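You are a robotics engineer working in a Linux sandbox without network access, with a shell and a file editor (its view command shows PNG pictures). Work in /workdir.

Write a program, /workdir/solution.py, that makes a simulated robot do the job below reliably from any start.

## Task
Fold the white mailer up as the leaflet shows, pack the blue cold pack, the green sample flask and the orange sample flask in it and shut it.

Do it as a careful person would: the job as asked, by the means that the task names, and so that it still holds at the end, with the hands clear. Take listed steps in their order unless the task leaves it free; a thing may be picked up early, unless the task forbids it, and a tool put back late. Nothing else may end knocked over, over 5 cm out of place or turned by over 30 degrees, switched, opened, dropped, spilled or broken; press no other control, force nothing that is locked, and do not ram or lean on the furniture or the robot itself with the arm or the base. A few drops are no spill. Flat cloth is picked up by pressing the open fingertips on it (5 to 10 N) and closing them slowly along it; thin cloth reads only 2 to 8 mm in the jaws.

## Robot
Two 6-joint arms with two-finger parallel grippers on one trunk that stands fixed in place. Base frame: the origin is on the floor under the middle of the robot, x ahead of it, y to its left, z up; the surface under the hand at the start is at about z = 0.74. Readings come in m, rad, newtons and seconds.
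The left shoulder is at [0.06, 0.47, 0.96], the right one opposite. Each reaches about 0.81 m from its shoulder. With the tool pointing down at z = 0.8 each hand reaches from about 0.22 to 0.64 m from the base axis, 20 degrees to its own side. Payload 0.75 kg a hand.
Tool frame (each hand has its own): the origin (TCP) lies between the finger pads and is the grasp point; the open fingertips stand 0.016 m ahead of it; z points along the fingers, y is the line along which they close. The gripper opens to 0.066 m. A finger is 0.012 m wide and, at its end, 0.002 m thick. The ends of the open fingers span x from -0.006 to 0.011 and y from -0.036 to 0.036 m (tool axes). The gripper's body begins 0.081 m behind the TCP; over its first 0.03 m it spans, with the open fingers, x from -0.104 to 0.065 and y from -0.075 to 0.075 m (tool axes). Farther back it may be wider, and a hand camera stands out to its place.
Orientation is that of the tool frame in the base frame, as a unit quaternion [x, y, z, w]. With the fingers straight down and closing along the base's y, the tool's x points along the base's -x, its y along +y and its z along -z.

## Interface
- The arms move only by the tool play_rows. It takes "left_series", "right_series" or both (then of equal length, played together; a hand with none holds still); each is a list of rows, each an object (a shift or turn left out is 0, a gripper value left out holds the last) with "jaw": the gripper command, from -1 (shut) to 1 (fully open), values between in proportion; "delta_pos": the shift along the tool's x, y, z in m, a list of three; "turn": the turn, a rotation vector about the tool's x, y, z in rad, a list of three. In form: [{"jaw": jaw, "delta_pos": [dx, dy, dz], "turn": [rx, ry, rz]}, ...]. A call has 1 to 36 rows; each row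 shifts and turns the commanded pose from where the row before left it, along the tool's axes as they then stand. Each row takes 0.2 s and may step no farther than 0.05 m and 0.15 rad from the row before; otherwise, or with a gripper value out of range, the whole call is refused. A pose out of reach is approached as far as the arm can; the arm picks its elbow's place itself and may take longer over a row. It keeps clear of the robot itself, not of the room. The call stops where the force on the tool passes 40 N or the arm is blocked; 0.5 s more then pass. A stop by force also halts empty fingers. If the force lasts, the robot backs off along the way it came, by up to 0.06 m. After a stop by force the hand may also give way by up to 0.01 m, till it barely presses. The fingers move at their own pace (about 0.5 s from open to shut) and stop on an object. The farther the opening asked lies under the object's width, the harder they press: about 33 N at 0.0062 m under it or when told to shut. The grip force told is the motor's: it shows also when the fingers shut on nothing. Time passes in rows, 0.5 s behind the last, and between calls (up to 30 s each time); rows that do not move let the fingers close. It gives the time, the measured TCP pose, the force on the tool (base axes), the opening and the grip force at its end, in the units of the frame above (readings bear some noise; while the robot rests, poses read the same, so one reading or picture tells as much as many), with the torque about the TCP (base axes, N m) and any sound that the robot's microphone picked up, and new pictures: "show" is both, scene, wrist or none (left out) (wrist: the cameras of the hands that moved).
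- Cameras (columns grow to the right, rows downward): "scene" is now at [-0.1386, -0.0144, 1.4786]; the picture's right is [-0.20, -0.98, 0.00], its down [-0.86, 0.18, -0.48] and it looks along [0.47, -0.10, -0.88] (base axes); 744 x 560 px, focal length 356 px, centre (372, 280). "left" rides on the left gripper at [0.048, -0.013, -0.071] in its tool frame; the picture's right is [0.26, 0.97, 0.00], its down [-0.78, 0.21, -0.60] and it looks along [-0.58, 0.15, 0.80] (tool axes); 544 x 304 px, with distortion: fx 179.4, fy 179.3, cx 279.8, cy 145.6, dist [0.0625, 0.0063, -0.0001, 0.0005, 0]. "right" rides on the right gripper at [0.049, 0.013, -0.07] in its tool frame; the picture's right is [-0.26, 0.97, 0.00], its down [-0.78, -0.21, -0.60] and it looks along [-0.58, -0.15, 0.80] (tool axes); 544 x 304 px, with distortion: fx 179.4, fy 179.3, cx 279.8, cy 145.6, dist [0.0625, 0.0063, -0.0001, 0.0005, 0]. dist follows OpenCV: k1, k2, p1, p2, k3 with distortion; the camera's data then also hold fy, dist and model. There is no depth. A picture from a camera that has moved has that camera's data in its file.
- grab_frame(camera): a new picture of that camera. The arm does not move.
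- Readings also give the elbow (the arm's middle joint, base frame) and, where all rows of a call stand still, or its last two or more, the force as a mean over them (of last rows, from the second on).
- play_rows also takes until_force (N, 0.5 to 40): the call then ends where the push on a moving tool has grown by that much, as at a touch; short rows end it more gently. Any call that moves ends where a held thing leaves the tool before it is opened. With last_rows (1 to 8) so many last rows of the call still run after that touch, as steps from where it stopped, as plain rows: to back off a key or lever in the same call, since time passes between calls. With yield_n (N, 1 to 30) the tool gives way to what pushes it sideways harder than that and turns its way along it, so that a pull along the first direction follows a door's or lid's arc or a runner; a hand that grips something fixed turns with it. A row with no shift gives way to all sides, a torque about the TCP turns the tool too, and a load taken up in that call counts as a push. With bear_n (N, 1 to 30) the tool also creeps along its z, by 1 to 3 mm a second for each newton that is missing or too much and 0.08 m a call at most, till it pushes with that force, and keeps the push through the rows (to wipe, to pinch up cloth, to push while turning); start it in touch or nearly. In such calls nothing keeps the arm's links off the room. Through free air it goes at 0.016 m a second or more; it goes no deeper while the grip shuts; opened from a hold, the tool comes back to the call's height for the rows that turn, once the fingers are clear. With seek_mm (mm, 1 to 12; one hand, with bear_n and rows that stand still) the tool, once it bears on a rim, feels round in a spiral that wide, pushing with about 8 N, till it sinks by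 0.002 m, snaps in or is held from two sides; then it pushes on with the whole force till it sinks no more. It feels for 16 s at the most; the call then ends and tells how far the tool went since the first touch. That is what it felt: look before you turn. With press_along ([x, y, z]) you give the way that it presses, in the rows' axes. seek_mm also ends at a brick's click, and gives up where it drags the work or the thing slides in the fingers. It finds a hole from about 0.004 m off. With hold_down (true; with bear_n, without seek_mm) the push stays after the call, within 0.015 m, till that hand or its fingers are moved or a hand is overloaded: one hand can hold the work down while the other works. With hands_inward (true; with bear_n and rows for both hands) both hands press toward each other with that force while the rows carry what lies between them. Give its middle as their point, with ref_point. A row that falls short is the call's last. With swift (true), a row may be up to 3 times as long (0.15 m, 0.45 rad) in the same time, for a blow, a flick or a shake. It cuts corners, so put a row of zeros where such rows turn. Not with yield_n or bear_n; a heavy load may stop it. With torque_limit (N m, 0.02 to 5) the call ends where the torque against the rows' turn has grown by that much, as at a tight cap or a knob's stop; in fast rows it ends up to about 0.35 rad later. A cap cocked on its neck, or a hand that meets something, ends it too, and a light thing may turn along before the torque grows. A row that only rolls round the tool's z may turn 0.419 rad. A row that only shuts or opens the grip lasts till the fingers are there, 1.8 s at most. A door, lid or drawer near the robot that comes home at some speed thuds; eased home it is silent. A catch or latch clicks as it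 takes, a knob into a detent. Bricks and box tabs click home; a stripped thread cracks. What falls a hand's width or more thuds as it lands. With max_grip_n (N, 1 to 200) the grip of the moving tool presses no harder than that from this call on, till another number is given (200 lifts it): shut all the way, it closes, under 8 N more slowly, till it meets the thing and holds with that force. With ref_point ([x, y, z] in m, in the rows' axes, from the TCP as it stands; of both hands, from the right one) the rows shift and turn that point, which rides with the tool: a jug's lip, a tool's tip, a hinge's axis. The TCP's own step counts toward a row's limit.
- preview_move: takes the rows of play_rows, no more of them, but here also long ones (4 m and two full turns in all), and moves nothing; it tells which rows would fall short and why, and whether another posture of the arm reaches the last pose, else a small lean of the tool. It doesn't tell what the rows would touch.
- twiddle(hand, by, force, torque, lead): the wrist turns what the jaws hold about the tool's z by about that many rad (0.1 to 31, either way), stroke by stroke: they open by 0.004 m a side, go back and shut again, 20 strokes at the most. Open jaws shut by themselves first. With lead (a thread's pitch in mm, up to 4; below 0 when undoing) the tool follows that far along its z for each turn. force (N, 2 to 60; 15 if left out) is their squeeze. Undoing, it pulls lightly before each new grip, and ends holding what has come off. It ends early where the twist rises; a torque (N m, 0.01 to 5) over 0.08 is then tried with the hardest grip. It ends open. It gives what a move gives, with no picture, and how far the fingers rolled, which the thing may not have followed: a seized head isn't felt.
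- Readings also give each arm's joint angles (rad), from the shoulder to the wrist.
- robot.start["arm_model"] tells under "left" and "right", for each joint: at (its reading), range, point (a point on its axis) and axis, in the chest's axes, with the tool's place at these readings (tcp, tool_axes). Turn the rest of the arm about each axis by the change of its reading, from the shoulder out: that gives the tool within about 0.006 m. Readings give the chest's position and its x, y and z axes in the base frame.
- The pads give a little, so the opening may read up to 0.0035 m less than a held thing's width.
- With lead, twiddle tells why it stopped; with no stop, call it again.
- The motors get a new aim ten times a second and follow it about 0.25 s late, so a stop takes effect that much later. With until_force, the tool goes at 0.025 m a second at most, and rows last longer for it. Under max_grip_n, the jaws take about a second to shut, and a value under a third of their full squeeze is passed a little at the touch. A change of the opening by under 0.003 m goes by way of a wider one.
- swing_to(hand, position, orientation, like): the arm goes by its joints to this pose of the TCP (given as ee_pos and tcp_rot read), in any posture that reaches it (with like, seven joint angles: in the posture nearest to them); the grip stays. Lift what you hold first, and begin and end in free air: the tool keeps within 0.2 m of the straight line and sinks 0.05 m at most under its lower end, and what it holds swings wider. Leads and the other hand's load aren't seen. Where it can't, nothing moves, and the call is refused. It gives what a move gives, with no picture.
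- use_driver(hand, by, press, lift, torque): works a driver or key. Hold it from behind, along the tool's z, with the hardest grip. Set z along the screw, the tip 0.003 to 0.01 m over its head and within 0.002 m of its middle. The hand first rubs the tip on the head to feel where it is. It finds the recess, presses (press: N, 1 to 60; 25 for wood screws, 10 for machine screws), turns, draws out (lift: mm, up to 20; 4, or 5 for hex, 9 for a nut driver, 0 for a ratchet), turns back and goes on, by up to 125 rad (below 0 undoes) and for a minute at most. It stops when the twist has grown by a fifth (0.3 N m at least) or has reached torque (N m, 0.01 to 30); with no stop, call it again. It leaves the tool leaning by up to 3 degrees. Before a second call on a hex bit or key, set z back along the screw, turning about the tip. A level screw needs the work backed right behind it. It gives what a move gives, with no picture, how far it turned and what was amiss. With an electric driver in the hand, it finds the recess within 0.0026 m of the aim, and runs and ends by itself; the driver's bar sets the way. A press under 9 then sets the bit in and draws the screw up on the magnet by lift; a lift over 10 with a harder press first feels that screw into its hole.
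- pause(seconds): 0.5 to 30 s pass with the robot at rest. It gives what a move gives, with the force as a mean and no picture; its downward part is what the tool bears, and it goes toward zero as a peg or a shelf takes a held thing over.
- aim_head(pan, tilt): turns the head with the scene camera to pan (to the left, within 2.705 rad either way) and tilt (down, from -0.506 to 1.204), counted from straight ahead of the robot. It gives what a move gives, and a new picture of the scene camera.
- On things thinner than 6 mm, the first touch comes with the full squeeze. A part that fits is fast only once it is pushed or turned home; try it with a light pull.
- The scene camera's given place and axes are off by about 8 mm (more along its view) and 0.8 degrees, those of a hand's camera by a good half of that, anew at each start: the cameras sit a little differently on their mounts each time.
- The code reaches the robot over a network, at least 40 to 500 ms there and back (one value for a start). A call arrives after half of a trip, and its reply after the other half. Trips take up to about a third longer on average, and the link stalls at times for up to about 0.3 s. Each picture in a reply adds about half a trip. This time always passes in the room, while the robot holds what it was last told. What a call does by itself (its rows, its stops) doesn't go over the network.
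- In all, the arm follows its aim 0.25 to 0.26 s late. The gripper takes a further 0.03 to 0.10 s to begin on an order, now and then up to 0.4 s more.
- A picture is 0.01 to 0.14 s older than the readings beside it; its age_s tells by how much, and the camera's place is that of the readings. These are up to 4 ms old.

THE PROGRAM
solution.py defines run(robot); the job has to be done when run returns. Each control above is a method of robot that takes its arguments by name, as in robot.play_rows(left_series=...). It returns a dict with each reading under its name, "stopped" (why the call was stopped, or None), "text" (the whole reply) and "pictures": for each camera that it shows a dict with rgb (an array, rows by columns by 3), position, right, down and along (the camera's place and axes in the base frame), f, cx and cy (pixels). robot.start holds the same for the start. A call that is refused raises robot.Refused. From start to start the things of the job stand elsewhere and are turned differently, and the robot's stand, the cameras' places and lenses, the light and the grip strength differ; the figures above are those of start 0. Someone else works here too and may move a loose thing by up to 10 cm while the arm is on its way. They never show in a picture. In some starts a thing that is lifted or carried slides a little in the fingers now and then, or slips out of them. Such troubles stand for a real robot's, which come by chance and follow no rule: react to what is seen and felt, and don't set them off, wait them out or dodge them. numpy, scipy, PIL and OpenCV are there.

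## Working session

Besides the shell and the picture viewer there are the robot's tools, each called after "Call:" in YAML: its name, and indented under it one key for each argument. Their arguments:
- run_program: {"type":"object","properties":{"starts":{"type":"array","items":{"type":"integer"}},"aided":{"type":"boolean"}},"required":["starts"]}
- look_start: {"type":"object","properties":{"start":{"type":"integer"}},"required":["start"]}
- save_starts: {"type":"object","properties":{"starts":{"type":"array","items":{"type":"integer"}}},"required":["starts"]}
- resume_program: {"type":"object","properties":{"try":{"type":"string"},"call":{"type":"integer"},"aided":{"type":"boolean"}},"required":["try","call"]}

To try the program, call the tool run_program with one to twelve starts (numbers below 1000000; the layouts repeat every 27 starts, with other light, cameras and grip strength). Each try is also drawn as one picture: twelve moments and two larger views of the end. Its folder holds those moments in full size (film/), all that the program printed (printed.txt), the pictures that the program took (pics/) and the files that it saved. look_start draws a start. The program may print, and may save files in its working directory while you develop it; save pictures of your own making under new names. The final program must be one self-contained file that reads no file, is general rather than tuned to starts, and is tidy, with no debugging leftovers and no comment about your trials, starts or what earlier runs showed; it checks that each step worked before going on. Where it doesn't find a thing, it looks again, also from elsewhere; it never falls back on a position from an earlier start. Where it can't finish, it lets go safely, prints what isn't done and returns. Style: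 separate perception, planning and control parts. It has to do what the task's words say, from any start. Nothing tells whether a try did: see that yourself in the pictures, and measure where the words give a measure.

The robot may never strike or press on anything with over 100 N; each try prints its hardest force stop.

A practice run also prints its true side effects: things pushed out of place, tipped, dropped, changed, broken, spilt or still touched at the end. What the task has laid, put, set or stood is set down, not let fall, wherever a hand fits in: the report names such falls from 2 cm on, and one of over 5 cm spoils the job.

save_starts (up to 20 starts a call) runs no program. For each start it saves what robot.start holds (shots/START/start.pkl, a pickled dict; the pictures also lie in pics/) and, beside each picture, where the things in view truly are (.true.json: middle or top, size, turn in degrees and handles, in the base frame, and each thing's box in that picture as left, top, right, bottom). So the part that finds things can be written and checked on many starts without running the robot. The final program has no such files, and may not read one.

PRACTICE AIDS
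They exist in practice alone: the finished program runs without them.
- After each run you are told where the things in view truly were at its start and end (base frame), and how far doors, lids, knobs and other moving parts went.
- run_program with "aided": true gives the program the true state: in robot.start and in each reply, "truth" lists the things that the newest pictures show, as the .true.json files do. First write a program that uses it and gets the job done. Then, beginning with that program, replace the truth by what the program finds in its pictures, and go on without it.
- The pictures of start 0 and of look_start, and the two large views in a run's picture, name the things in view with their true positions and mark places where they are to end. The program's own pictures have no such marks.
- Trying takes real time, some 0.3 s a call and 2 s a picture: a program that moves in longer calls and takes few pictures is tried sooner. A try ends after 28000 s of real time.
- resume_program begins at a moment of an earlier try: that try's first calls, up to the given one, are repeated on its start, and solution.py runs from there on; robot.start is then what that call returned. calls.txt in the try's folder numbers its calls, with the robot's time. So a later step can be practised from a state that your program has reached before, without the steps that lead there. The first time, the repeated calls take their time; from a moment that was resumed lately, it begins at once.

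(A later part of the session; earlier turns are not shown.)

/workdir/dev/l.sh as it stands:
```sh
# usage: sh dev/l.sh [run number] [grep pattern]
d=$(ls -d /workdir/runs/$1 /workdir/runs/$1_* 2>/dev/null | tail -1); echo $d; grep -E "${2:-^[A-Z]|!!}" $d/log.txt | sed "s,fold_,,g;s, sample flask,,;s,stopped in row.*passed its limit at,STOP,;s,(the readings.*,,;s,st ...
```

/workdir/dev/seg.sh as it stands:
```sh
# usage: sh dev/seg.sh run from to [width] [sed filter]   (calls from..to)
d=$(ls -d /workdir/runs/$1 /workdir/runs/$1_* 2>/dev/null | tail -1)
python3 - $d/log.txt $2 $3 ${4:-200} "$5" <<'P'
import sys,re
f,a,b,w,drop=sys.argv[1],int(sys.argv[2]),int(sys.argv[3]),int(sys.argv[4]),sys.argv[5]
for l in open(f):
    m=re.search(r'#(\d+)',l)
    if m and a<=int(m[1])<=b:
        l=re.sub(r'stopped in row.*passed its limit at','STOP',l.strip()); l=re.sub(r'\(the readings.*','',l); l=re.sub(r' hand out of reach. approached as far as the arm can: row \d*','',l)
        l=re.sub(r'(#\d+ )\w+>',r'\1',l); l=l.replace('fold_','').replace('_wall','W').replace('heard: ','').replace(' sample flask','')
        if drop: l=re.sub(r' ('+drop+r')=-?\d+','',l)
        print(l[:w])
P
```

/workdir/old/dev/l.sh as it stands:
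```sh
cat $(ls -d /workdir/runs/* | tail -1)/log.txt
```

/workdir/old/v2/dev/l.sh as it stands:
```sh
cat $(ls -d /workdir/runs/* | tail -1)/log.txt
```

Call:
run_program:
  starts: [16,17,18,19,20,21,22,23]
  aided: true

```text
start 16: the program ran to its end; ended at 242 s after 168 calls; force stops 0; side effects: none; picture: runs/106_start16/film.png
truly, at the start (base frame, m): white mailer middle [0.282, -0.19, 0.741], turned -74.0 degrees; blue cold pack middle [0.41, 0.106, 0.748], turned -11.0 degrees; white mailer inside top [0.286, -0.189, 0.743], turned -74.0 degrees; green sample flask middle [0.511, 0.045, 0.749], turned -74.0 degrees; orange sample flask middle [0.501, -0.394, 0.749], turned -79.0 degrees; white mailer left wall top middle [0.234, -0.025, 0.741], turned to 0.0 degrees (shut 90.0, open 0.0); white mailer left inner wall middle [0.222, 0.014, 0.741], turned to 0.0 degrees (shut 90.0, open 0.0); white mailer left outer wall middle [0.245, -0.064, 0.741], turned to -0.0 degrees (shut 90.0, open 0.0); white mailer left back ear middle [0.341, -0.051, 0.741], turned to 0.0 degrees (shut 90.0, open 0.0); white mailer left lid wing middle [0.434, -0.03, 0.741], turned to 0.0 degrees (shut 90.0, open 0.0); white mailer back wall middle [0.375, -0.162, 0.741], turned to -0.0 degrees (shut 90.0, open 0.0); white mailer right wall top middle [0.331, -0.355, 0.741], turned to 0.0 degrees (shut 90.0, open 0.0); white mailer right outer wall middle [0.319, -0.315, 0.741], turned to -0.0 degrees (shut 90.0, open 0.0); white mailer right inner wall middle [0.342, -0.393, 0.741], turned to 0.0 degrees (shut 90.0, open 0.0); white mailer right back ear middle [0.406, -0.275, 0.741], turned to 0.0 degrees (shut 90.0, open 0.0); white mailer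 right front ear middle [0.224, -0.328, 0.741], turned to -0.0 degrees (shut 90.0, open 0.0)
truly, at the end (base frame, m): white mailer middle [0.299, -0.212, 0.741], turned -73.0 degrees; blue cold pack middle [0.41, 0.106, 0.748], turned -11.0 degrees; white mailer inside top [0.303, -0.21, 0.743], turned -73.0 degrees; green sample flask middle [0.511, 0.045, 0.749], turned -74.0 degrees; orange sample flask middle [0.471, -0.459, 0.749], turned -79.0 degrees; white mailer right inner wall middle [0.36, -0.415, 0.742], turned to -0.0 degrees (shut 90.0, open 0.0); yellow cream spout middle [0.291, 0.262, 0.76], turned -55.0 degrees; white mailer right wall top middle [0.349, -0.376, 0.742], turned to -0.0 degrees (shut 90.0, open 0.0); white mailer right outer wall middle [0.337, -0.337, 0.742], turned to 0.0 degrees (shut 90.0, open 0.0); white mailer right front ear middle [0.242, -0.35, 0.742], turned to 0.0 degrees (shut 90.0, open 0.0); white mailer right back ear middle [0.424, -0.296, 0.742], turned to 0.1 degrees (shut 90.0, open 0.0); milk tank middle [0.515, 0.245, 0.782], turned -90.0 degrees; orange float middle [0.325, 0.415, 0.75], turned -90.0 degrees; brass bowl nut middle [0.215, 0.4, 0.746], turned 180.0 degrees; white mailer left inner wall middle [0.238, -0.008, 0.742], turned to -0.6 degrees (shut 90.0, open 0.0); white mailer right lid wing middle [0.514, -0.262, 0.742], turned to 0.0 degrees (shut 90.0, open 0.0)
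truly, parts that move: white mailer left wall top turns from 90 (shut) to 0 (open) degrees: 0 at the start, -0.6 to 11.1 on the way, -0.6 at the end; white mailer left inner wall turns from 90 (shut) to 0 (open) degrees: 0 at the start, -0.6 to 10.8 on the way, -0.6 at the end; white mailer left outer wall turns from 90 (shut) to 0 (open) degrees: -0 at the start, -0 to 7.2 on the way, 0.6 at the end; white mailer left back ear turns from 90 (shut) to 0 (open) degrees: 0 at the start, 0 to 0.1 on the way, 0.1 at the end; white mailer left lid wing turns from 90 (shut) to 0 (open) degrees: 0 at the start, 0 to 0 on the way, 0 at the end; white mailer back wall turns from 90 (shut) to 0 (open) degrees: -0 at the start, -0 to -0 on the way, -0 at the end; white mailer right wall top turns from 90 (shut) to 0 (open) degrees: 0 at the start, 0 to 0 on the way, -0 at the end; white mailer right outer wall turns from 90 (shut) to 0 (open) degrees: -0 at the start, -0 to 0.1 on the way, 0 at the end
FAILED take hold of the blank gave up

start 17: the program ran to its end; ended at 435 s after 210 calls; force stops 0; side effects: none; picture: runs/106_start17/film.png
truly, at the start (base frame, m): white mailer middle [0.275, -0.233, 0.741], turned -82.0 degrees; blue cold pack middle [0.444, 0.109, 0.748], turned -2.0 degrees; white mailer inside top [0.279, -0.233, 0.743], turned -82.0 degrees; green sample flask middle [0.553, -0.033, 0.749], turned -50.0 degrees; orange sample flask middle [0.421, -0.457, 0.749], turned -93.0 degrees; white mailer left wall top middle [0.253, -0.063, 0.741], turned to 0.0 degrees (shut 90.0, open 0.0); white mailer left inner wall middle [0.247, -0.023, 0.741], turned to 0.0 degrees (shut 90.0, open 0.0); white mailer left outer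 wall middle [0.258, -0.103, 0.741], turned to -0.0 degrees (shut 90.0, open 0.0); white mailer left back ear middle [0.354, -0.105, 0.741], turned to 0.0 degrees (shut 90.0, open 0.0); white mailer right inner wall middle [0.303, -0.444, 0.741], turned to 0.0 degrees (shut 90.0, open 0.0); white mailer right wall top middle [0.298, -0.404, 0.741], turned to 0.0 degrees (shut 90.0, open 0.0); white mailer right outer wall middle [0.292, -0.363, 0.741], turned to -0.0 degrees (shut 90.0, open 0.0); white mailer left lid wing middle [0.45, -0.099, 0.741], turned to 0.0 degrees (shut 90.0, open 0.0); white mailer right back ear middle [0.385, -0.336, 0.741], turned to 0.0 degrees (shut 90.0, open 0.0); white mailer back wall middle [0.371, -0.221, 0.741], turned to -0.0 degrees (shut 90.0, open 0.0); white mailer right front ear middle [0.196, -0.361, 0.741], turned to -0.0 degrees (shut 90.0, open 0.0)
truly, at the end (base frame, m): white mailer middle [0.297, -0.129, 0.741], turned -88.0 degrees; blue cold pack middle [0.444, 0.109, 0.748], turned -2.0 degrees; white mailer inside top [0.301, -0.129, 0.743], turned -88.0 degrees; green sample flask middle [0.553, -0.033, 0.749], turned -50.0 degrees; orange sample flask middle [0.427, -0.458, 0.749], turned -99.0 degrees; white mailer right lid wing middle [0.378, -0.237, 0.872], turned to -0.5 degrees (shut 90.0, open 0.0); yellow cream spout middle [0.291, 0.262, 0.76], turned -55.0 degrees; white mailer left lid wing middle [0.371, -0.017, 0.872], turned to -0.1 degrees (shut 90.0, open 0.0); white mailer right inner wall middle [0.304, -0.341, 0.743], turned to 0.7 degrees (shut 90.0, open 0.0); white mailer left wall top middle [0.293, 0.013, 0.801], turned to 57.3 degrees (shut 90.0, open 0.0); white mailer left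 inner wall middle [0.294, -0.016, 0.827], turned to 36.0 degrees (shut 90.0, open 0.0); white mailer right wall top middle [0.303, -0.301, 0.742], turned to 0.8 degrees (shut 90.0, open 0.0); white mailer right back ear middle [0.375, -0.24, 0.776], turned to -26.6 degrees (shut 90.0, open 0.0); milk tank middle [0.515, 0.245, 0.782], turned -90.0 degrees; white mailer right outer wall middle [0.301, -0.26, 0.742], turned to 0.0 degrees (shut 90.0, open 0.0); white mailer left outer wall middle [0.293, -0.011, 0.77], turned to 48.0 degrees (shut 90.0, open 0.0)
truly, parts that move: white mailer left wall top turns from 90 (shut) to 0 (open) degrees: 0 at the start, 0 to 98.1 on the way, 57.3 at the end; white mailer left inner wall turns from 90 (shut) to 0 (open) degrees: 0 at the start, 0 to 64.8 on the way, 36 at the end; white mailer left outer wall turns from 90 (shut) to 0 (open) degrees: -0 at the start, -1.4 to 90.4 on the way, 48 at the end; white mailer left back ear turns from 90 (shut) to 0 (open) degrees: 0 at the start, -69.4 to 134.7 on the way, 83.1 at the end; white mailer right inner wall turns from 90 (shut) to 0 (open) degrees: 0 at the start, -0.2 to 0.8 on the way, 0.7 at the end; white mailer right wall top turns from 90 (shut) to 0 (open) degrees: 0 at the start, -0.2 to 1.3 on the way, 0.8 at the end; white mailer right outer wall turns from 90 (shut) to 0 (open) degrees: -0 at the start, -0.6 to 2.4 on the way, 0 at the end; white mailer left lid wing turns from 90 (shut) to 0 (open) degrees: 0 at the start, -0.1 to 1.5 on the way, -0.1 at the end
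FAILED fold the left wall over its ears gave up

start 18: the program ran to its end; ended at 806 s after 459 calls; force stops 0; side effects: none; picture: runs/106_start18/film.png
truly, at the start (base frame, m): white mailer middle [0.295, -0.201, 0.741], turned -80.0 degrees; blue cold pack middle [0.383, 0.081, 0.748], turned -4.0 degrees; white mailer inside top [0.299, -0.2, 0.743], turned -80.0 degrees; green sample flask middle [0.537, 0.043, 0.749], turned -108.0 degrees; orange sample flask middle [0.467, -0.375, 0.749], turned -78.0 degrees; white mailer right outer wall middle [0.319, -0.33, 0.741], turned to -0.0 degrees (shut 90.0, open 0.0); white mailer right wall top middle [0.326, -0.37, 0.741], turned to 0.0 degrees (shut 90.0, open 0.0); white mailer right back ear middle [0.41, -0.298, 0.741], turned to 0.0 degrees (shut 90.0, open 0.0); white mailer right inner wall middle [0.333, -0.41, 0.741], turned to 0.0 degrees (shut 90.0, open 0.0); white mailer right front ear middle [0.222, -0.332, 0.741], turned to -0.0 degrees (shut 90.0, open 0.0); white mailer back wall middle [0.39, -0.184, 0.741], turned to -0.0 degrees (shut 90.0, open 0.0); white mailer left inner wall middle [0.257, 0.008, 0.741], turned to 0.0 degrees (shut 90.0, open 0.0); white mailer front wall middle [0.201, -0.218, 0.741], turned to -0.0 degrees (shut 90.0, open 0.0); white mailer left wall top middle [0.265, -0.032, 0.741], turned to 0.0 degrees (shut 90.0, open 0.0); white mailer left outer wall middle [0.272, -0.072, 0.741], turned to -0.0 degrees (shut 90.0, open 0.0); white mailer right lid wing middle [0.503, -0.275, 0.741], turned to 0.0 degrees (shut 90.0, open 0.0)
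truly, at the end (base frame, m): white mailer middle [0.347, -0.091, 0.741], turned -90.0 degrees; green sample flask middle [0.35, -0.123, 0.752], turned -2.0 degrees; yellow cream spout middle [0.291, 0.262, 0.76], turned -55.0 degrees; white mailer left wall top middle [0.346, -0.001, 0.816], turned to 92.3 degrees (shut 90.0, open 0.0); white mailer left inner wall middle [0.346, -0.005, 0.779], turned to 87.2 degrees (shut 90.0, open 0.0); milk tank middle [0.515, 0.245, 0.782], turned -90.0 degrees; white mailer right wall top middle [0.347, -0.181, 0.816], turned to 90.9 degrees (shut 90.0, open 0.0); white mailer right outer wall middle [0.347, -0.184, 0.779], turned to 89.6 degrees (shut 90.0, open 0.0); white mailer right inner wall middle [0.347, -0.177, 0.779], turned to 88.6 degrees (shut 90.0, open 0.0); white mailer right lid wing middle [0.349, -0.171, 0.786], turned to 93.9 degrees (shut 90.0, open 0.0); orange float middle [0.325, 0.415, 0.75], turned -90.0 degrees; brass bowl nut middle [0.215, 0.4, 0.746], turned 180.0 degrees; white mailer lid middle [0.347, -0.091, 0.814], turned to 91.3 degrees (shut 90.0, open 0.0); blue float chamber middle [0.47, 0.415, 0.758], turned -90.0 degrees; white mailer tuck flap middle [0.29, -0.091, 0.778], turned to 88.3 degrees (shut 90.0, open 0.0); white mailer front wall middle [0.284, -0.091, 0.779], turned to 84.4 degrees (shut 90.0, open 0.0)
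truly, parts that move: white mailer right outer wall turns from 90 (shut) to 0 (open) degrees: -0 at the start, -1.6 to 90.3 on the way, 89.6 at the end; white mailer right wall top turns from 90 (shut) to 0 (open) degrees: 0 at the start, -0.2 to 96.4 on the way, 90.9 at the end; white mailer right back ear turns from 90 (shut) to 0 (open) degrees: 0 at the start, -67.5 to 154.3 on the way, 89.5 at the end; white mailer right inner wall turns from 90 (shut) to 0 (open) degrees: 0 at the start, -0.2 to 109.4 on the way, 88.6 at the end; white mailer right front ear turns from 90 (shut) to 0 (open) degrees: -0 at the start, -0 to 150.4 on the way, 89.5 at the end; white mailer back wall turns from 90 (shut) to 0 (open) degrees: -0 at the start, -0.7 to 160.1 on the way, 91 at the end; white mailer left inner wall turns from 90 (shut) to 0 (open) degrees: 0 at the start, 0 to 110.2 on the way, 87.2 at the end; white mailer front wall turns from 90 (shut) to 0 (open) degrees: -0 at the start, -0 to 91.3 on the way, 84.4 at the end

start 19: the program ran to its end; ended at 1013 s after 510 calls; force stops 2, the hardest at 40 N; side effects: none; picture: runs/106_start19/film.png
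truly, at the start (base frame, m): white mailer middle [0.258, -0.173, 0.741], turned -79.0 degrees; blue cold pack middle [0.354, 0.087, 0.748], turned -25.0 degrees; white mailer inside top [0.262, -0.172, 0.743], turned -79.0 degrees; green sample flask middle [0.567, 0.027, 0.749], turned -102.0 degrees; orange sample flask middle [0.47, -0.416, 0.749], turned -99.0 degrees; white mailer left back ear middle [0.329, -0.04, 0.741], turned to 0.0 degrees (shut 90.0, open 0.0); white mailer left lid wing middle [0.424, -0.028, 0.741], turned to 0.0 degrees (shut 90.0, open 0.0); white mailer left wall top middle [0.224, -0.004, 0.741], turned to 0.0 degrees (shut 90.0, open 0.0); white mailer left outer wall middle [0.232, -0.045, 0.741], turned to -0.0 degrees (shut 90.0, open 0.0); white mailer left inner wall middle [0.217, 0.035, 0.741], turned to 0.0 degrees (shut 90.0, open 0.0); white mailer back wall middle [0.353, -0.154, 0.741], turned to -0.0 degrees (shut 90.0, open 0.0); white mailer lid middle [0.446, -0.136, 0.741], turned to -0.0 degrees (shut 90.0, open 0.0); white mailer tuck flap middle [0.535, -0.118, 0.741], turned to -0.0 degrees (shut 90.0, open 0.0); white mailer right inner wall middle [0.299, -0.381, 0.741], turned to 0.0 degrees (shut 90.0, open 0.0); white mailer right wall top middle [0.291, -0.342, 0.741], turned to 0.0 degrees (shut 90.0, open 0.0); milk tank middle [0.515, 0.245, 0.782], turned -90.0 degrees
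truly, at the end (base frame, m): white mailer middle [0.29, -0.104, 0.741], turned -82.0 degrees; blue cold pack middle [0.291, -0.09, 0.751], turned 7.0 degrees; white mailer inside top [0.294, -0.104, 0.743], turned -82.0 degrees; green sample flask middle [0.306, -0.148, 0.752], turned 10.0 degrees; orange sample flask middle [0.292, -0.088, 0.769], turned 7.0 degrees; white mailer left lid wing middle [0.327, -0.015, 0.876], turned to 87.7 degrees (shut 90.0, open 0.0); yellow cream spout middle [0.291, 0.262, 0.76], turned -55.0 degrees; white mailer left inner wall middle [0.274, 0.012, 0.81], turned to 65.3 degrees (shut 90.0, open 0.0); white mailer right lid wing middle [0.351, -0.185, 0.876], turned to 76.7 degrees (shut 90.0, open 0.0); milk tank middle [0.515, 0.245, 0.782], turned -90.0 degrees; white mailer left outer wall middle [0.273, 0.017, 0.765], turned to 39.2 degrees (shut 90.0, open 0.0); white mailer tuck flap middle [0.343, -0.097, 0.944], turned to 72.2 degrees (shut 90.0, open 0.0); white mailer right wall top middle [0.303, -0.194, 0.817], turned to 80.4 degrees (shut 90.0, open 0.0); white mailer left front ear middle [0.241, -0.017, 0.78], turned to 82.0 degrees (shut 90.0, open 0.0); white mailer lid middle [0.365, -0.094, 0.873], turned to -1.4 degrees (shut 90.0, open 0.0); orange float middle [0.325, 0.415, 0.75], turned -90.0 degrees
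truly, parts that move: white mailer left back ear turns from 90 (shut) to 0 (open) degrees: 0 at the start, -61.8 to 135.3 on the way, 77.5 at the end; white mailer left lid wing turns from 90 (shut) to 0 (open) degrees: 0 at the start, 0 to 172 on the way, 87.7 at the end; white mailer left wall top turns from 90 (shut) to 0 (open) degrees: 0 at the start, 0 to 98 on the way, 50.9 at the end; white mailer left outer wall turns from 90 (shut) to 0 (open) degrees: -0 at the start, -0.4 to 90.4 on the way, 39.2 at the end; white mailer left inner wall turns from 90 (shut) to 0 (open) degrees: 0 at the start, 0 to 110.6 on the way, 65.3 at the end; white mailer back wall turns from 90 (shut) to 0 (open) degrees: -0 at the start, -0.9 to 158.1 on the way, 89.2 at the end; white mailer lid turns from 90 (shut) to 0 (open) degrees: -0 at the start, -22.2 to 14 on the way, -1.4 at the end; white mailer tuck flap turns from 90 (shut) to 0 (open) degrees: -0 at the start, -0 to 159 on the way, 72.2 at the end
FAILED tuck the flap in and shut the lid gave up

start 20: the program ran to its end; ended at 940 s after 504 calls; force stops 0; side effects: none; picture: runs/106_start20/film.png
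truly, at the start (base frame, m): white mailer middle [0.276, -0.197, 0.741], turned -111.0 degrees; blue cold pack middle [0.383, 0.09, 0.748], turned 5.0 degrees; white mailer inside top [0.28, -0.199, 0.743], turned -111.0 degrees; green sample flask middle [0.517, 0.012, 0.749], turned -105.0 degrees; orange sample flask middle [0.526, -0.476, 0.749], turned -72.0 degrees; white mailer left inner wall middle [0.351, 0.001, 0.741], turned to 0.0 degrees (shut 90.0, open 0.0); white mailer left wall top middle [0.337, -0.036, 0.741], turned to 0.0 degrees (shut 90.0, open 0.0); white mailer left outer wall middle [0.322, -0.075, 0.741], turned to -0.0 degrees (shut 90.0, open 0.0); white mailer right lid wing middle [0.416, -0.368, 0.741], turned to 0.0 degrees (shut 90.0, open 0.0); white mailer left back ear middle [0.406, -0.122, 0.741], turned to 0.0 degrees (shut 90.0, open 0.0); white mailer left front ear middle [0.228, -0.055, 0.741], turned to -0.0 degrees (shut 90.0, open 0.0); white mailer right back ear middle [0.324, -0.34, 0.741], turned to 0.0 degrees (shut 90.0, open 0.0); white mailer lid middle [0.455, -0.265, 0.741], turned to -0.0 degrees (shut 90.0, open 0.0); white mailer back wall middle [0.366, -0.231, 0.741], turned to -0.0 degrees (shut 90.0, open 0.0); white mailer tuck flap middle [0.54, -0.297, 0.741], turned to -0.0 degrees (shut 90.0, open 0.0); white mailer right outer wall middle [0.23, -0.32, 0.741], turned to -0.0 degrees (shut 90.0, open 0.0)
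truly, at the end (base frame, m): white mailer middle [0.356, -0.083, 0.741], turned -92.0 degrees; green sample flask middle [0.355, -0.115, 0.752], turned -2.0 degrees; yellow cream spout middle [0.291, 0.262, 0.76], turned -55.0 degrees; white mailer left wall top middle [0.359, 0.007, 0.816], turned to 91.1 degrees (shut 90.0, open 0.0); milk tank middle [0.515, 0.245, 0.782], turned -90.0 degrees; white mailer left outer wall middle [0.359, 0.011, 0.779], turned to 89.6 degrees (shut 90.0, open 0.0); white mailer left inner wall middle [0.358, 0.003, 0.779], turned to 88.4 degrees (shut 90.0, open 0.0); white mailer left back ear middle [0.393, 0.006, 0.779], turned to 89.5 degrees (shut 90.0, open 0.0); orange float middle [0.325, 0.415, 0.75], turned -90.0 degrees; white mailer right wall top middle [0.353, -0.173, 0.816], turned to 90.5 degrees (shut 90.0, open 0.0); brass bowl nut middle [0.215, 0.4, 0.746], turned -180.0 degrees; white mailer right outer wall middle [0.353, -0.176, 0.779], turned to 89.6 degrees (shut 90.0, open 0.0); white mailer lid middle [0.362, -0.083, 0.814], turned to 95.7 degrees (shut 90.0, open 0.0); white mailer right inner wall middle [0.353, -0.169, 0.78], turned to 88.9 degrees (shut 90.0, open 0.0); white mailer right lid wing middle [0.361, -0.163, 0.786], turned to 94.3 degrees (shut 90.0, open 0.0); blue float chamber middle [0.47, 0.415, 0.758], turned -90.0 degrees
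truly, parts that move: white mailer left inner wall turns from 90 (shut) to 0 (open) degrees: 0 at the start, -0.4 to 109.7 on the way, 88.4 at the end; white mailer left wall top turns from 90 (shut) to 0 (open) degrees: 0 at the start, -0.4 to 94.8 on the way, 91.1 at the end; white mailer left outer wall turns from 90 (shut) to 0 (open) degrees: -0 at the start, -0.8 to 90.4 on the way, 89.6 at the end; white mailer right lid wing turns from 90 (shut) to 0 (open) degrees: 0 at the start, -11.7 to 172 on the way, 94.3 at the end; white mailer left back ear turns from 90 (shut) to 0 (open) degrees: 0 at the start, -68.3 to 138 on the way, 89.5 at the end; white mailer left front ear turns from 90 (shut) to 0 (open) degrees: -0 at the start, -0 to 156.7 on the way, 89.5 at the end; white mailer right back ear turns from 90 (shut) to 0 (open) degrees: 0 at the start, -68.3 to 147.1 on the way, 89.5 at the end; white mailer lid turns from 90 (shut) to 0 (open) degrees: -0 at the start, -15.5 to 95.7 on the way, 95.7 at the end

start 21: the program ran to its end; ended at 759 s after 430 calls; force stops 0; side effects: none; picture: runs/106_start21/film.png
truly, at the start (base frame, m): white mailer middle [0.274, -0.229, 0.741], turned -94.0 degrees; blue cold pack middle [0.361, 0.088, 0.748], turned -22.0 degrees; white mailer inside top [0.278, -0.229, 0.743], turned -94.0 degrees; green sample flask middle [0.532, 0.008, 0.749], turned -87.0 degrees; orange sample flask middle [0.411, -0.445, 0.749], turned -103.0 degrees; white mailer left inner wall middle [0.289, -0.017, 0.741], turned to 0.0 degrees (shut 90.0, open 0.0); white mailer left wall top middle [0.286, -0.057, 0.741], turned to 0.0 degrees (shut 90.0, open 0.0); white mailer left outer wall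 middle [0.283, -0.098, 0.741], turned to -0.0 degrees (shut 90.0, open 0.0); white mailer left back ear middle [0.377, -0.119, 0.741], turned to 0.0 degrees (shut 90.0, open 0.0); white mailer left lid wing middle [0.472, -0.133, 0.741], turned to 0.0 degrees (shut 90.0, open 0.0); white mailer right back ear middle [0.36, -0.352, 0.741], turned to 0.0 degrees (shut 90.0, open 0.0); white mailer right lid wing middle [0.456, -0.352, 0.741], turned to 0.0 degrees (shut 90.0, open 0.0); white mailer back wall middle [0.37, -0.236, 0.741], turned to -0.0 degrees (shut 90.0, open 0.0); white mailer right outer wall middle [0.264, -0.359, 0.741], turned to -0.0 degrees (shut 90.0, open 0.0); white mailer right wall top middle [0.261, -0.4, 0.741], turned to 0.0 degrees (shut 90.0, open 0.0); white mailer right inner wall middle [0.258, -0.44, 0.741], turned to 0.0 degrees (shut 90.0, open 0.0)
truly, at the end (base frame, m): white mailer middle [0.356, -0.09, 0.741], turned -91.0 degrees; green sample flask middle [0.356, -0.12, 0.752], turned -2.0 degrees; yellow cream spout middle [0.291, 0.262, 0.76], turned -55.0 degrees; white mailer left wall top middle [0.358, 0.001, 0.816], turned to 91.3 degrees (shut 90.0, open 0.0); white mailer left outer wall middle [0.358, 0.004, 0.779], turned to 89.6 degrees (shut 90.0, open 0.0); milk tank middle [0.515, 0.245, 0.782], turned -90.0 degrees; white mailer left inner wall middle [0.358, -0.003, 0.779], turned to 88.1 degrees (shut 90.0, open 0.0); white mailer right wall top middle [0.354, -0.18, 0.817], turned to 89.0 degrees (shut 90.0, open 0.0); orange float middle [0.325, 0.415, 0.75], turned -90.0 degrees; white mailer right outer wall middle [0.354, -0.183, 0.779], turned to 89.6 degrees (shut 90.0, open 0.0); brass bowl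 nut middle [0.215, 0.4, 0.746], turned -180.0 degrees; white mailer lid middle [0.359, -0.09, 0.814], turned to 93.3 degrees (shut 90.0, open 0.0); white mailer right inner wall middle [0.354, -0.176, 0.78], turned to 90.4 degrees (shut 90.0, open 0.0); white mailer right lid wing middle [0.359, -0.17, 0.786], turned to 93.9 degrees (shut 90.0, open 0.0); blue float chamber middle [0.47, 0.415, 0.758], turned -90.0 degrees; white mailer tuck flap middle [0.301, -0.088, 0.778], turned to 86.1 degrees (shut 90.0, open 0.0)
truly, parts that move: white mailer left inner wall turns from 90 (shut) to 0 (open) degrees: 0 at the start, 0 to 110 on the way, 88.1 at the end; white mailer left wall top turns from 90 (shut) to 0 (open) degrees: 0 at the start, 0 to 98.2 on the way, 91.3 at the end; white mailer left outer wall turns from 90 (shut) to 0 (open) degrees: -0 at the start, -0.3 to 90.3 on the way, 89.6 at the end; white mailer left back ear turns from 90 (shut) to 0 (open) degrees: 0 at the start, -70.9 to 139.1 on the way, 89.5 at the end; white mailer left lid wing turns from 90 (shut) to 0 (open) degrees: 0 at the start, -0.5 to 172 on the way, 103.1 at the end; white mailer right back ear turns from 90 (shut) to 0 (open) degrees: 0 at the start, -70.9 to 152.8 on the way, 89.5 at the end; white mailer right lid wing turns from 90 (shut) to 0 (open) degrees: 0 at the start, 0 to 172 on the way, 93.9 at the end; white mailer back wall turns from 90 (shut) to 0 (open) degrees: -0 at the start, -0.8 to 160.6 on the way, 89 at the end

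start 22: the program ran to its end; ended at 765 s after 448 calls; force stops 0; side effects: none; picture: runs/106_start22/film.png
truly, at the start (base frame, m): white mailer middle [0.264, -0.199, 0.741], turned -101.0 degrees; blue cold pack middle [0.396, 0.098, 0.748], turned -4.0 degrees; white mailer inside top [0.268, -0.2, 0.743], turned -101.0 degrees; green sample flask middle [0.589, -0.066, 0.749], turned -67.0 degrees; orange sample flask middle [0.576, -0.459, 0.749], turned -131.0 degrees; white mailer left wall top middle [0.296, -0.03, 0.741], turned to 0.0 degrees (shut 90.0, open 0.0); white mailer left inner wall middle [0.304, 0.009, 0.741], turned to 0.0 degrees (shut 90.0, open 0.0); white mailer left outer wall middle [0.289, -0.07, 0.741], turned to -0.0 degrees (shut 90.0, open 0.0); white mailer right back ear middle [0.335, -0.331, 0.741], turned to 0.0 degrees (shut 90.0, open 0.0); white mailer left front ear middle [0.192, -0.067, 0.741], turned to -0.0 degrees (shut 90.0, open 0.0); white mailer right outer wall middle [0.239, -0.328, 0.741], turned to -0.0 degrees (shut 90.0, open 0.0); white mailer right wall top middle [0.231, -0.368, 0.741], turned to 0.0 degrees (shut 90.0, open 0.0); white mailer left back ear middle [0.379, -0.103, 0.741], turned to 0.0 degrees (shut 90.0, open 0.0); white mailer right inner wall middle [0.224, -0.407, 0.741], turned to 0.0 degrees (shut 90.0, open 0.0); white mailer right lid wing middle [0.431, -0.343, 0.741], turned to 0.0 degrees (shut 90.0, open 0.0); white mailer back wall middle [0.359, -0.217, 0.741], turned to -0.0 degrees (shut 90.0, open 0.0)
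truly, at the end (base frame, m): white mailer middle [0.365, -0.087, 0.741], turned -90.0 degrees; blue cold pack middle [0.368, -0.054, 0.751], turned -2.0 degrees; green sample flask middle [0.37, -0.118, 0.752], turned -2.0 degrees; yellow cream spout middle [0.291, 0.262, 0.76], turned -55.0 degrees; white mailer left wall top middle [0.365, 0.003, 0.816], turned to 92.4 degrees (shut 90.0, open 0.0); milk tank middle [0.515, 0.245, 0.782], turned -90.0 degrees; white mailer left outer wall middle [0.365, 0.006, 0.779], turned to 89.6 degrees (shut 90.0, open 0.0); white mailer left inner wall middle [0.365, -0.001, 0.779], turned to 87.0 degrees (shut 90.0, open 0.0); white mailer right wall top middle [0.366, -0.177, 0.816], turned to 91.4 degrees (shut 90.0, open 0.0); orange float middle [0.325, 0.415, 0.75], turned -90.0 degrees; brass bowl nut middle [0.215, 0.4, 0.746], turned -180.0 degrees; white mailer right outer wall middle [0.366, -0.181, 0.779], turned to 89.6 degrees (shut 90.0, open 0.0); white mailer lid middle [0.368, -0.087, 0.814], turned to 93.0 degrees (shut 90.0, open 0.0); white mailer right inner wall middle [0.366, -0.174, 0.779], turned to 88.0 degrees (shut 90.0, open 0.0); white mailer right lid wing middle [0.37, -0.168, 0.786], turned to 93.4 degrees (shut 90.0, open 0.0); blue float chamber middle [0.47, 0.415, 0.758], turned -90.0 degrees
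truly, parts that move: white mailer left wall top turns from 90 (shut) to 0 (open) degrees: 0 at the start, -0.2 to 97 on the way, 92.4 at the end; white mailer left inner wall turns from 90 (shut) to 0 (open) degrees: 0 at the start, -0.2 to 109.9 on the way, 87 at the end; white mailer left outer wall turns from 90 (shut) to 0 (open) degrees: -0 at the start, -1.4 to 90.3 on the way, 89.6 at the end; white mailer right back ear turns from 90 (shut) to 0 (open) degrees: 0 at the start, -64.1 to 155.6 on the way, 89.5 at the end; white mailer left front ear turns from 90 (shut) to 0 (open) degrees: -0 at the start, -0 to 152.1 on the way, 89.5 at the end; white mailer right outer wall turns from 90 (shut) to 0 (open) degrees: -0 at the start, -0 to 90.3 on the way, 89.6 at the end; white mailer right wall top turns from 90 (shut) to 0 (open) degrees: 0 at the start, -0.2 to 96.4 on the way, 91.4 at the end; white mailer left back ear turns from 90 (shut) to 0 (open) degrees: 0 at the start, -64.1 to 142 on the way, 89.5 at the end

start 23: the program ran to its end; ended at 867 s after 493 calls; force stops 0; side effects: none; picture: runs/106_start23/film.png
truly, at the start (base frame, m): white mailer middle [0.295, -0.217, 0.741], turned -101.0 degrees; blue cold pack middle [0.387, 0.08, 0.748], turned -4.0 degrees; white mailer inside top [0.298, -0.218, 0.743], turned -101.0 degrees; green sample flask middle [0.564, 0.019, 0.749], turned -99.0 degrees; orange sample flask middle [0.56, -0.441, 0.749], turned -111.0 degrees; white mailer right back ear middle [0.366, -0.349, 0.741], turned to 0.0 degrees (shut 90.0, open 0.0); white mailer right wall top middle [0.262, -0.386, 0.741], turned to 0.0 degrees (shut 90.0, open 0.0); white mailer right outer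 wall middle [0.27, -0.346, 0.741], turned to -0.0 degrees (shut 90.0, open 0.0); white mailer right inner wall middle [0.254, -0.425, 0.741], turned to 0.0 degrees (shut 90.0, open 0.0); white mailer right lid wing middle [0.461, -0.361, 0.741], turned to 0.0 degrees (shut 90.0, open 0.0); white mailer back wall middle [0.389, -0.235, 0.741], turned to -0.0 degrees (shut 90.0, open 0.0); white mailer left inner wall middle [0.335, -0.009, 0.741], turned to 0.0 degrees (shut 90.0, open 0.0); white mailer left wall top middle [0.327, -0.048, 0.741], turned to 0.0 degrees (shut 90.0, open 0.0); white mailer left outer wall middle [0.319, -0.088, 0.741], turned to -0.0 degrees (shut 90.0, open 0.0); white mailer left front ear middle [0.223, -0.085, 0.741], turned to -0.0 degrees (shut 90.0, open 0.0); white mailer lid middle [0.483, -0.253, 0.741], turned to -0.0 degrees (shut 90.0, open 0.0)
truly, at the end (base frame, m): green sample flask middle [0.352, -0.122, 0.752], turned -1.0 degrees; orange sample flask middle [0.355, -0.071, 0.769], turned 0.0 degrees; yellow cream spout middle [0.291, 0.262, 0.76], turned -55.0 degrees; white mailer left wall top middle [0.354, 0.0, 0.816], turned to 92.8 degrees (shut 90.0, open 0.0); white mailer left outer wall middle [0.354, 0.003, 0.779], turned to 89.6 degrees (shut 90.0, open 0.0); milk tank middle [0.515, 0.245, 0.782], turned -90.0 degrees; white mailer left inner wall middle [0.354, -0.004, 0.779], turned to 86.6 degrees (shut 90.0, open 0.0); white mailer right wall top middle [0.351, -0.18, 0.816], turned to 90.4 degrees (shut 90.0, open 0.0); orange float middle [0.325, 0.415, 0.75], turned -90.0 degrees; brass bowl nut middle [0.215, 0.4, 0.746], turned -180.0 degrees; white mailer right outer wall middle [0.351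, -0.184, 0.779], turned to 89.6 degrees (shut 90.0, open 0.0); white mailer lid middle [0.356, -0.09, 0.814], turned to 93.6 degrees (shut 90.0, open 0.0); white mailer right inner wall middle [0.351, -0.176, 0.78], turned to 89.0 degrees (shut 90.0, open 0.0); white mailer right lid wing middle [0.356, -0.17, 0.786], turned to 93.9 degrees (shut 90.0, open 0.0); blue float chamber middle [0.47, 0.415, 0.758], turned -90.0 degrees; white mailer tuck flap middle [0.298, -0.089, 0.778], turned to 85.8 degrees (shut 90.0, open 0.0)
truly, parts that move: white mailer right back ear turns from 90 (shut) to 0 (open) degrees: 0 at the start, -74.4 to 152.6 on the way, 89.1 at the end; white mailer right wall top turns from 90 (shut) to 0 (open) degrees: 0 at the start, -0.2 to 95.8 on the way, 90.4 at the end; white mailer right outer wall turns from 90 (shut) to 0 (open) degrees: -0 at the start, -0.4 to 90 on the way, 89.6 at the end; white mailer right inner wall turns from 90 (shut) to 0 (open) degrees: 0 at the start, -0.2 to 101.5 on the way, 89 at the end; white mailer right lid wing turns from 90 (shut) to 0 (open) degrees: 0 at the start, 0 to 172 on the way, 93.9 at the end; white mailer back wall turns from 90 (shut) to 0 (open) degrees: -0 at the start, -0.5 to 161.8 on the way, 88.7 at the end; white mailer left inner wall turns from 90 (shut) to 0 (open) degrees: 0 at the start, -0.4 to 106.8 on the way, 86.6 at the end; white mailer left wall top turns from 90 (shut) to 0 (open) degrees: 0 at the start, -0.3 to 98.2 on the way, 92.8 at the end
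```

```bash
cd /workdir; for s in 16 17 18 19 20 21 22 23; do echo == $s; sh dev/l.sh 106_start$s '^T|STOP|S END|stopped' 170 | tail -n +2; done
```

```text
== 16
T #79 TROUBLE take_handle: the finger did not get under the blank's end
T #120 TROUBLE take_handle: the finger did not get under the blank's end
T #163 TROUBLE take_handle: the finger did not get under the blank's end
T FAILED take hold of the blank gave up
== 17
T #83 TROUBLE back>slide_by_handle: the blank has slipped in the fingers
T #179 INJECTED leftW>lockW
T #191 TROUBLE leftW>take_front>pinch>check_grip: the right hand has no proper hold of the front wall
T #205 TROUBLE leftW>take_front>pinch>check_grip: the right hand has no proper hold of the front wall
T FAILED fold the left wall over its ears gave up
== 18
T #107 TROUBLE back>slide_by_handle: the blank has slipped in the fingers
 #333 pack>set_in R20 [0 26 14] e[-1 2 8] F[2 0 -1] w54.5  !! TOUCH
 #334 pack>set_in R2 [1 26 14] e[0 2 8] F[0 -1 1] w54.5  !! TOUCH
 #365 pack>set_in R20 [4 -32 13] e[3 -1 7] F[1 1 1] w44.3  !! TOUCH
 #366 pack>set_in R2 [3 -32 14] e[2 -1 8] F[-1 -2 -1] w44.3  !! TOUCH
 #447 shut R2 [-32 -29 93] e[-1 1 3] F[0 -2 0] w51.1  !! stopped in row 2 (right hand): the held thing left the tool; the commanded pose is now the measured one
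 #448 shut L2 [-4 89 79] e[-1 3 0] F[0 0 1] w66.1  !! stopped in row 1 (right hand): the held thing left the tool; the commanded pose is now the measured one
S END ck#458 t804 real 1279 (347 -91 0.3) LFe=90 LBe=90 Lo=90 Lt=92 Li=87 Ro=90 Rt=91 Ri=89 Lw=103
== 19
T #71 TROUBLE take_handle: the finger did not get under the blank's end
 #335 pack>set_in R20 [3 25 32] e[2 1 26] F[-1 -2 0] w54.4  !! TOUCH
 #336 pack>set_in R6 [3 25 31] e[2 1 25] F[-2 -2 1] w54.4  !! TOUCH
 #365 pack>set_in R20 [2 -31 28] e[1 0 22] F[-1 0 -3] w44.4  !! TOUCH
 #366 pack>set_in R5 [3 -30 27] e[2 1 21] F[0 0 -2] w44.6  !! TOUCH
 #443 shut R2 [8 -29 159] e[34 1 50] F[-1 -2 0] w55.5  !! STOP 40 N 
T #443 TROUBLE shut: a move was STOP 40 N 
 #469 shut R2 [9 -28 163] e[35 2 54] F[-2 -2 0] w55.4  !! STOP 40 N 
T #469 TROUBLE shut: a move was STOP 40 N 
T #505 TROUBLE shut>look: the mailer does not look as it should
T FAILED tuck the flap in and shut the lid gave up
== 20
T #78 TROUBLE take_handle>pinch>check_grip: the left hand has no proper hold of the blank's end
T #106 TROUBLE take_handle>pinch>check_grip: the left hand has no proper hold of the blank's end
T #156 TROUBLE back>slide_by_handle: the blank has slipped in the fingers
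 #385 pack>set_in R20 [3 26 11] e[2 2 5] F[1 1 1] w54.5  !! TOUCH
 #386 pack>set_in R2 [3 26 11] e[2 2 5] F[-2 0 -1] w54.5  !! TOUCH
 #414 pack>set_in R20 [0 -32 10] e[-1 -1 4] F[0 0 -2] w44.2  !! TOUCH
 #415 pack>set_in R1 [0 -32 9] e[-1 -1 3] F[1 0 1] w44.2  !! TOUCH
S END ck#503 t938 real 1443 (349 -83 -1.5) LFe=90 LBe=90 Lo=90 Lt=91 Li=88 Rt=90 Lw=103
== 21
 #161 leftW>lockW L9 [-5 89 28] e[2 3 11] F[-6 12 0] w11.9 (305 -124 0.6) tilt 2 F=87 B=89 LFe=90 LBe=90 Lo=90 Lt=69 Li=108 Ro=2 !! stopped in row 7 (left hand): the held
 #306 pack>set_in R20 [1 25 15] e[0 1 9] F[2 2 1] w54.4  !! TOUCH
 #307 pack>set_in R2 [1 25 15] e[0 1 9] F[-2 -1 0] w54.4  !! TOUCH
 #335 pack>set_in R20 [5 -29 11] e[4 2 5] F[-2 -2 0] w44.3  !! TOUCH
 #336 pack>set_in R2 [3 -30 11] e[2 1 5] F[-4 -2 1] w44.3  !! TOUCH
S END ck#429 t756 real 1178 (350 -86 -0.4) LFe=90 LBe=90 Lo=90 Lt=91 Li=88 Ro=90 Rt=89 Lw=103
== 22
T #93 TROUBLE back>slide_by_handle: the blank has slipped in the fingers
 #324 pack>set_in R20 [3 25 14] e[2 1 8] F[4 3 0] w54.4  !! TOUCH
 #325 pack>set_in R2 [3 25 14] e[2 1 8] F[1 1 0] w54.4  !! TOUCH
 #355 pack>set_in R20 [3 -30 10] e[2 1 4] F[2 1 0] w44.2  !! TOUCH
 #356 pack>set_in R1 [3 -30 9] e[2 1 3] F[0 0 -1] w44.2  !! TOUCH
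S END ck#447 t762 real 1205 (358 -87 0.2) LFe=90 LBe=90 Lo=90 Lt=92 Li=87 Rt=91 Lw=103
== 23
T #76 TROUBLE take_handle: the finger did not get under the blank's end
T #110 TROUBLE take_handle: the finger did not get under the blank's end
 #371 pack>set_in R20 [-1 25 13] e[-2 1 7] F[0 0 2] w54.4  !! TOUCH
 #372 pack>set_in R2 [-1 25 13] e[-2 1 7] F[-2 -2 0] w54.4  !! TOUCH
 #402 pack>set_in R20 [0 -32 7] e[-1 -1 1] F[1 1 -2] w44.0  !! TOUCH
S END ck#492 t865 real 1333 (354 -88 -1.1) LFe=90 LBe=90 Lo=90 Lt=93 Li=87 Rt=90 Lw=103
```

```bash
cd /workdir; grep -n "^S" runs/106_start16/log.txt; sh dev/seg.sh 106_start16 36 90 170
```

```text
1:S ck#0 t0 real 1 step 0: find the flat mailer
16:S blank (285 -190 16.2) true (282 -190 16.0)
17:S ck#28 t67 real 100 step 1: make room for the folding
28:S ck#39 t82 real 131 step 2: take hold of the blank
#36 drag R9 [102 -310 73] e[-1 1 -5] F[-1 0 -6] w27.8
#37 travel R6 [0 -271 211] e[0 -1 1] F[9 0 0] w65.8
I #38 orange ['scene'] (474 -460 279.2) true (474 -459 -78.8) 0
S ck#39 t82 real 131 step 2: take hold of the blank
L #40 t82 take_handle>bring_blank (284 -191 16.3) err (-0 -0 0.1) mis 0.002 |
#41 travel R14 [14 -24 58] e[-1 -4 -2] F[1 2 4] w65.8
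L #42 t87 take_handle>bring_blank (284 -191 16.4) err (-0 -1 -0.1) mis 0.0 |
#43 bring_blank R6 [17 -23 2] e[2 -3 -1] F[-1 1 10] w65.9
#44 bring_blank R3 [22 -51 2] e[0 1 -1] F[3 5 2] w66.2
L #45 t91 take_handle>bring_blank (293 -201 17.0) err (-0 -0 -0.2) mis 0.0 |
#46 bring_blank R3 [12 -60 3] e[2 0 0] F[2 7 1] w66.2
L #47 t94 take_handle>bring_blank (297 -209 17.4) err (-0 -1 -0.4) mis 0.0 |
#48 bring_blank R3 [2 -61 3] e[4 -2 0] F[5 6 1] w66.2
L #49 t96 take_handle>bring_blank (297 -210 17.4) err (-0 -0 -0.4) mis 0.0 |
#50 bring_blank R3 [-9 -67 3] e[5 -4 0] F[6 3 1] w66.1
L #51 t98 take_handle>bring_blank (297 -210 17.3) err (-0 -0 -0.2) mis 0.0 |
#52 bring_blank R1 [-9 -67 2] e[4 -4 -1] F[7 5 9] w65.8
#53 bring_blank R1 [-9 -67 2] e[4 -4 -1] F[7 5 12] w65.7
#54 bring_blank R1 [-9 -68 2] e[4 -5 -1] F[6 2 20] w65.8
L #55 t102 take_handle>bring_blank (296 -210 17.3) err (-0 -1 -0.4) mis 0.0 |
#56 travel L8 [-1 223 45] e[-1 0 -1] F[-3 9 3] w65.8
#57 feel_table L2 [3 222 13] e[3 -1 1] F[0 0 3] w65.8
#58 feel_table L1 [0 221 11] e[0 -2 -1] F[2 -1 3] w65.8
#59 feel_table L2 [0 222 9] e[0 -1 3] F[1 0 3] w65.8  !! left (row 1: the arm would meet the robot's body; short by 0.004 m and 0.0 rad)
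#60 feel_table L1 [0 222 8] e[0 -1 2] F[1 1 4] w65.8  !! left (row 1: the arm would meet the robot's body; short by 0.015 m and 0.035 rad)
#61 feel_table L1 [-1 222 8] e[-1 -1 2] F[0 0 3] w65.8  !! left (row 1: the arm would meet the robot's body; short by 0.022 m and 0.035 rad)
#62 feel_table L1 [-1 222 8] e[-1 -1 2] F[0 0 3] w65.8  !! left (row 1: the arm would meet the robot's body; short by 0.027 m and 0.052 rad)
#63 feel_table L1 [-1 222 8] e[-1 -1 2] F[1 1 3] w65.8  !! left (row 1: the arm would meet the robot's body; short by 0.033 m and 0.07 rad)
#64 flick_left_end L1 [-1 223 8] e[-1 7 0] F[0 1 2] w65.8  !! left (row 1: the arm would meet the robot's body; short by 0.02 m and 0.017 rad)
#65 flick_left_end L4 [-4 207 35] e[-4 -5 -5] F[0 1 -6] w65.8
#66 flick_left_end L3 [-4 207 18] e[-4 -9 2] F[2 -2 3] w65.8
#67 flick_left_end L4 [-5 229 11] e[-5 3 -6] F[4 -11 -5] w65.8
L #68 t116 take_handle (295 -210 17.4) err (-1 -1 -0.3) mis 0.0 |
#69 feel_table L3 [-1 230 16] e[-1 2 -5] F[1 -8 -6] w65.8
#70 feel_table L1 [0 230 21] e[0 2 0] F[3 -10 -6] w65.8
#71 feel_table L2 [-1 229 16] e[-1 1 1] F[-4 7 4] w65.8  !! left (row 2: the arm would meet the robot's body; short by 0.005 m and 0.017 rad)
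#72 feel_table L1 [-1 229 16] e[-1 1 1] F[-3 5 3] w65.8  !! left (row 1: the arm would meet the robot's body; short by 0.015 m and 0.035 rad)
#73 feel_table L1 [-1 228 16] e[-1 0 1] F[-2 5 3] w65.8  !! left (row 1: the arm would meet the robot's body; short by 0.024 m and 0.07 rad)
#74 feel_table L1 [-1 228 16] e[-1 0 1] F[-2 4 3] w65.8  !! left (row 1: the arm would meet the robot's body; short by 0.029 m and 0.087 rad)
#75 take_handle L2 [-1 228 16] e[-1 11 0] F[-2 4 3] w65.8  !! left (row 1: the arm would meet the robot's body; short by 0.023 m and 0.07 rad)
#76 take_handle L1 [-1 228 16] e[-1 11 0] F[-3 5 2] w65.8  !! left (row 1: the arm would meet the robot's body; short by 0.02 m and 0.052 rad)
#77 take_handle L2 [1 214 26] e[1 -2 -5] F[3 -8 -6] w65.8  !! left (row 2: the arm can't take that pose from this posture; short by 0.007 m and 0.035 rad
#78 take_handle L2 [2 215 26] e[2 5 -10] F[4 -8 -6] w65.8  !! left (row 1: the arm can't take that pose from this posture; short by 0.013 m and 0.122 rad
#79 take_handle L1 [-5 222 22] e[-5 12 -14] F[4 -7 -6] w65.8  !! left (row 1: the arm would meet the robot's body; short by 0.013 m and 0.07 rad)
T #79 TROUBLE take_handle: the finger did not get under the blank's end
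#80 let_go L4 [-3 226 27] e[0 -31 -44] F[4 -8 -9] w65.8  !! left (row 3: the arm would meet the robot's body; short by 0.026 m and 0.0 rad)
#81 let_go L1 [-3 226 27] e[0 -31 -44] F[4 -8 -8] w65.8  !! left (row 1: the arm would meet the robot's body; short by 0.044 m and 0.017 rad)
#82 let_go R5 [-10 -70 61] e[-1 -2 -2] F[-2 0 -6] w66.2
#83 travel L11 [145 388 222] e[-1 4 2] F[-1 0 -6] w65.8
#84 travel R7 [-14 -247 208] e[-4 1 -2] F[0 1 -5] w66.2
L #85 t136  (295 -211 17.4) err (-1 -0 0.2) Lo=2/nan Lt=-2/nan Li=1/-0 mis 0.002 |
L #86 t136 take_handle>bring_blank (295 -211 17.4) err (-1 -0 0.2) mis 0.002 |
#87 travel R14 [18 -23 60] e[3 -3 0] F[1 0 3] w66.2
L #88 t142 take_handle>bring_blank (295 -211 17.4) err (-1 -1 0.1) mis 0.003 |
#89 bring_blank R6 [17 -23 2] e[2 -3 -1] F[-1 -2 14] w65.6
#90 bring_blank R1 [17 -23 2] e[2 -3 -1] F[1 0 12] w65.8
```

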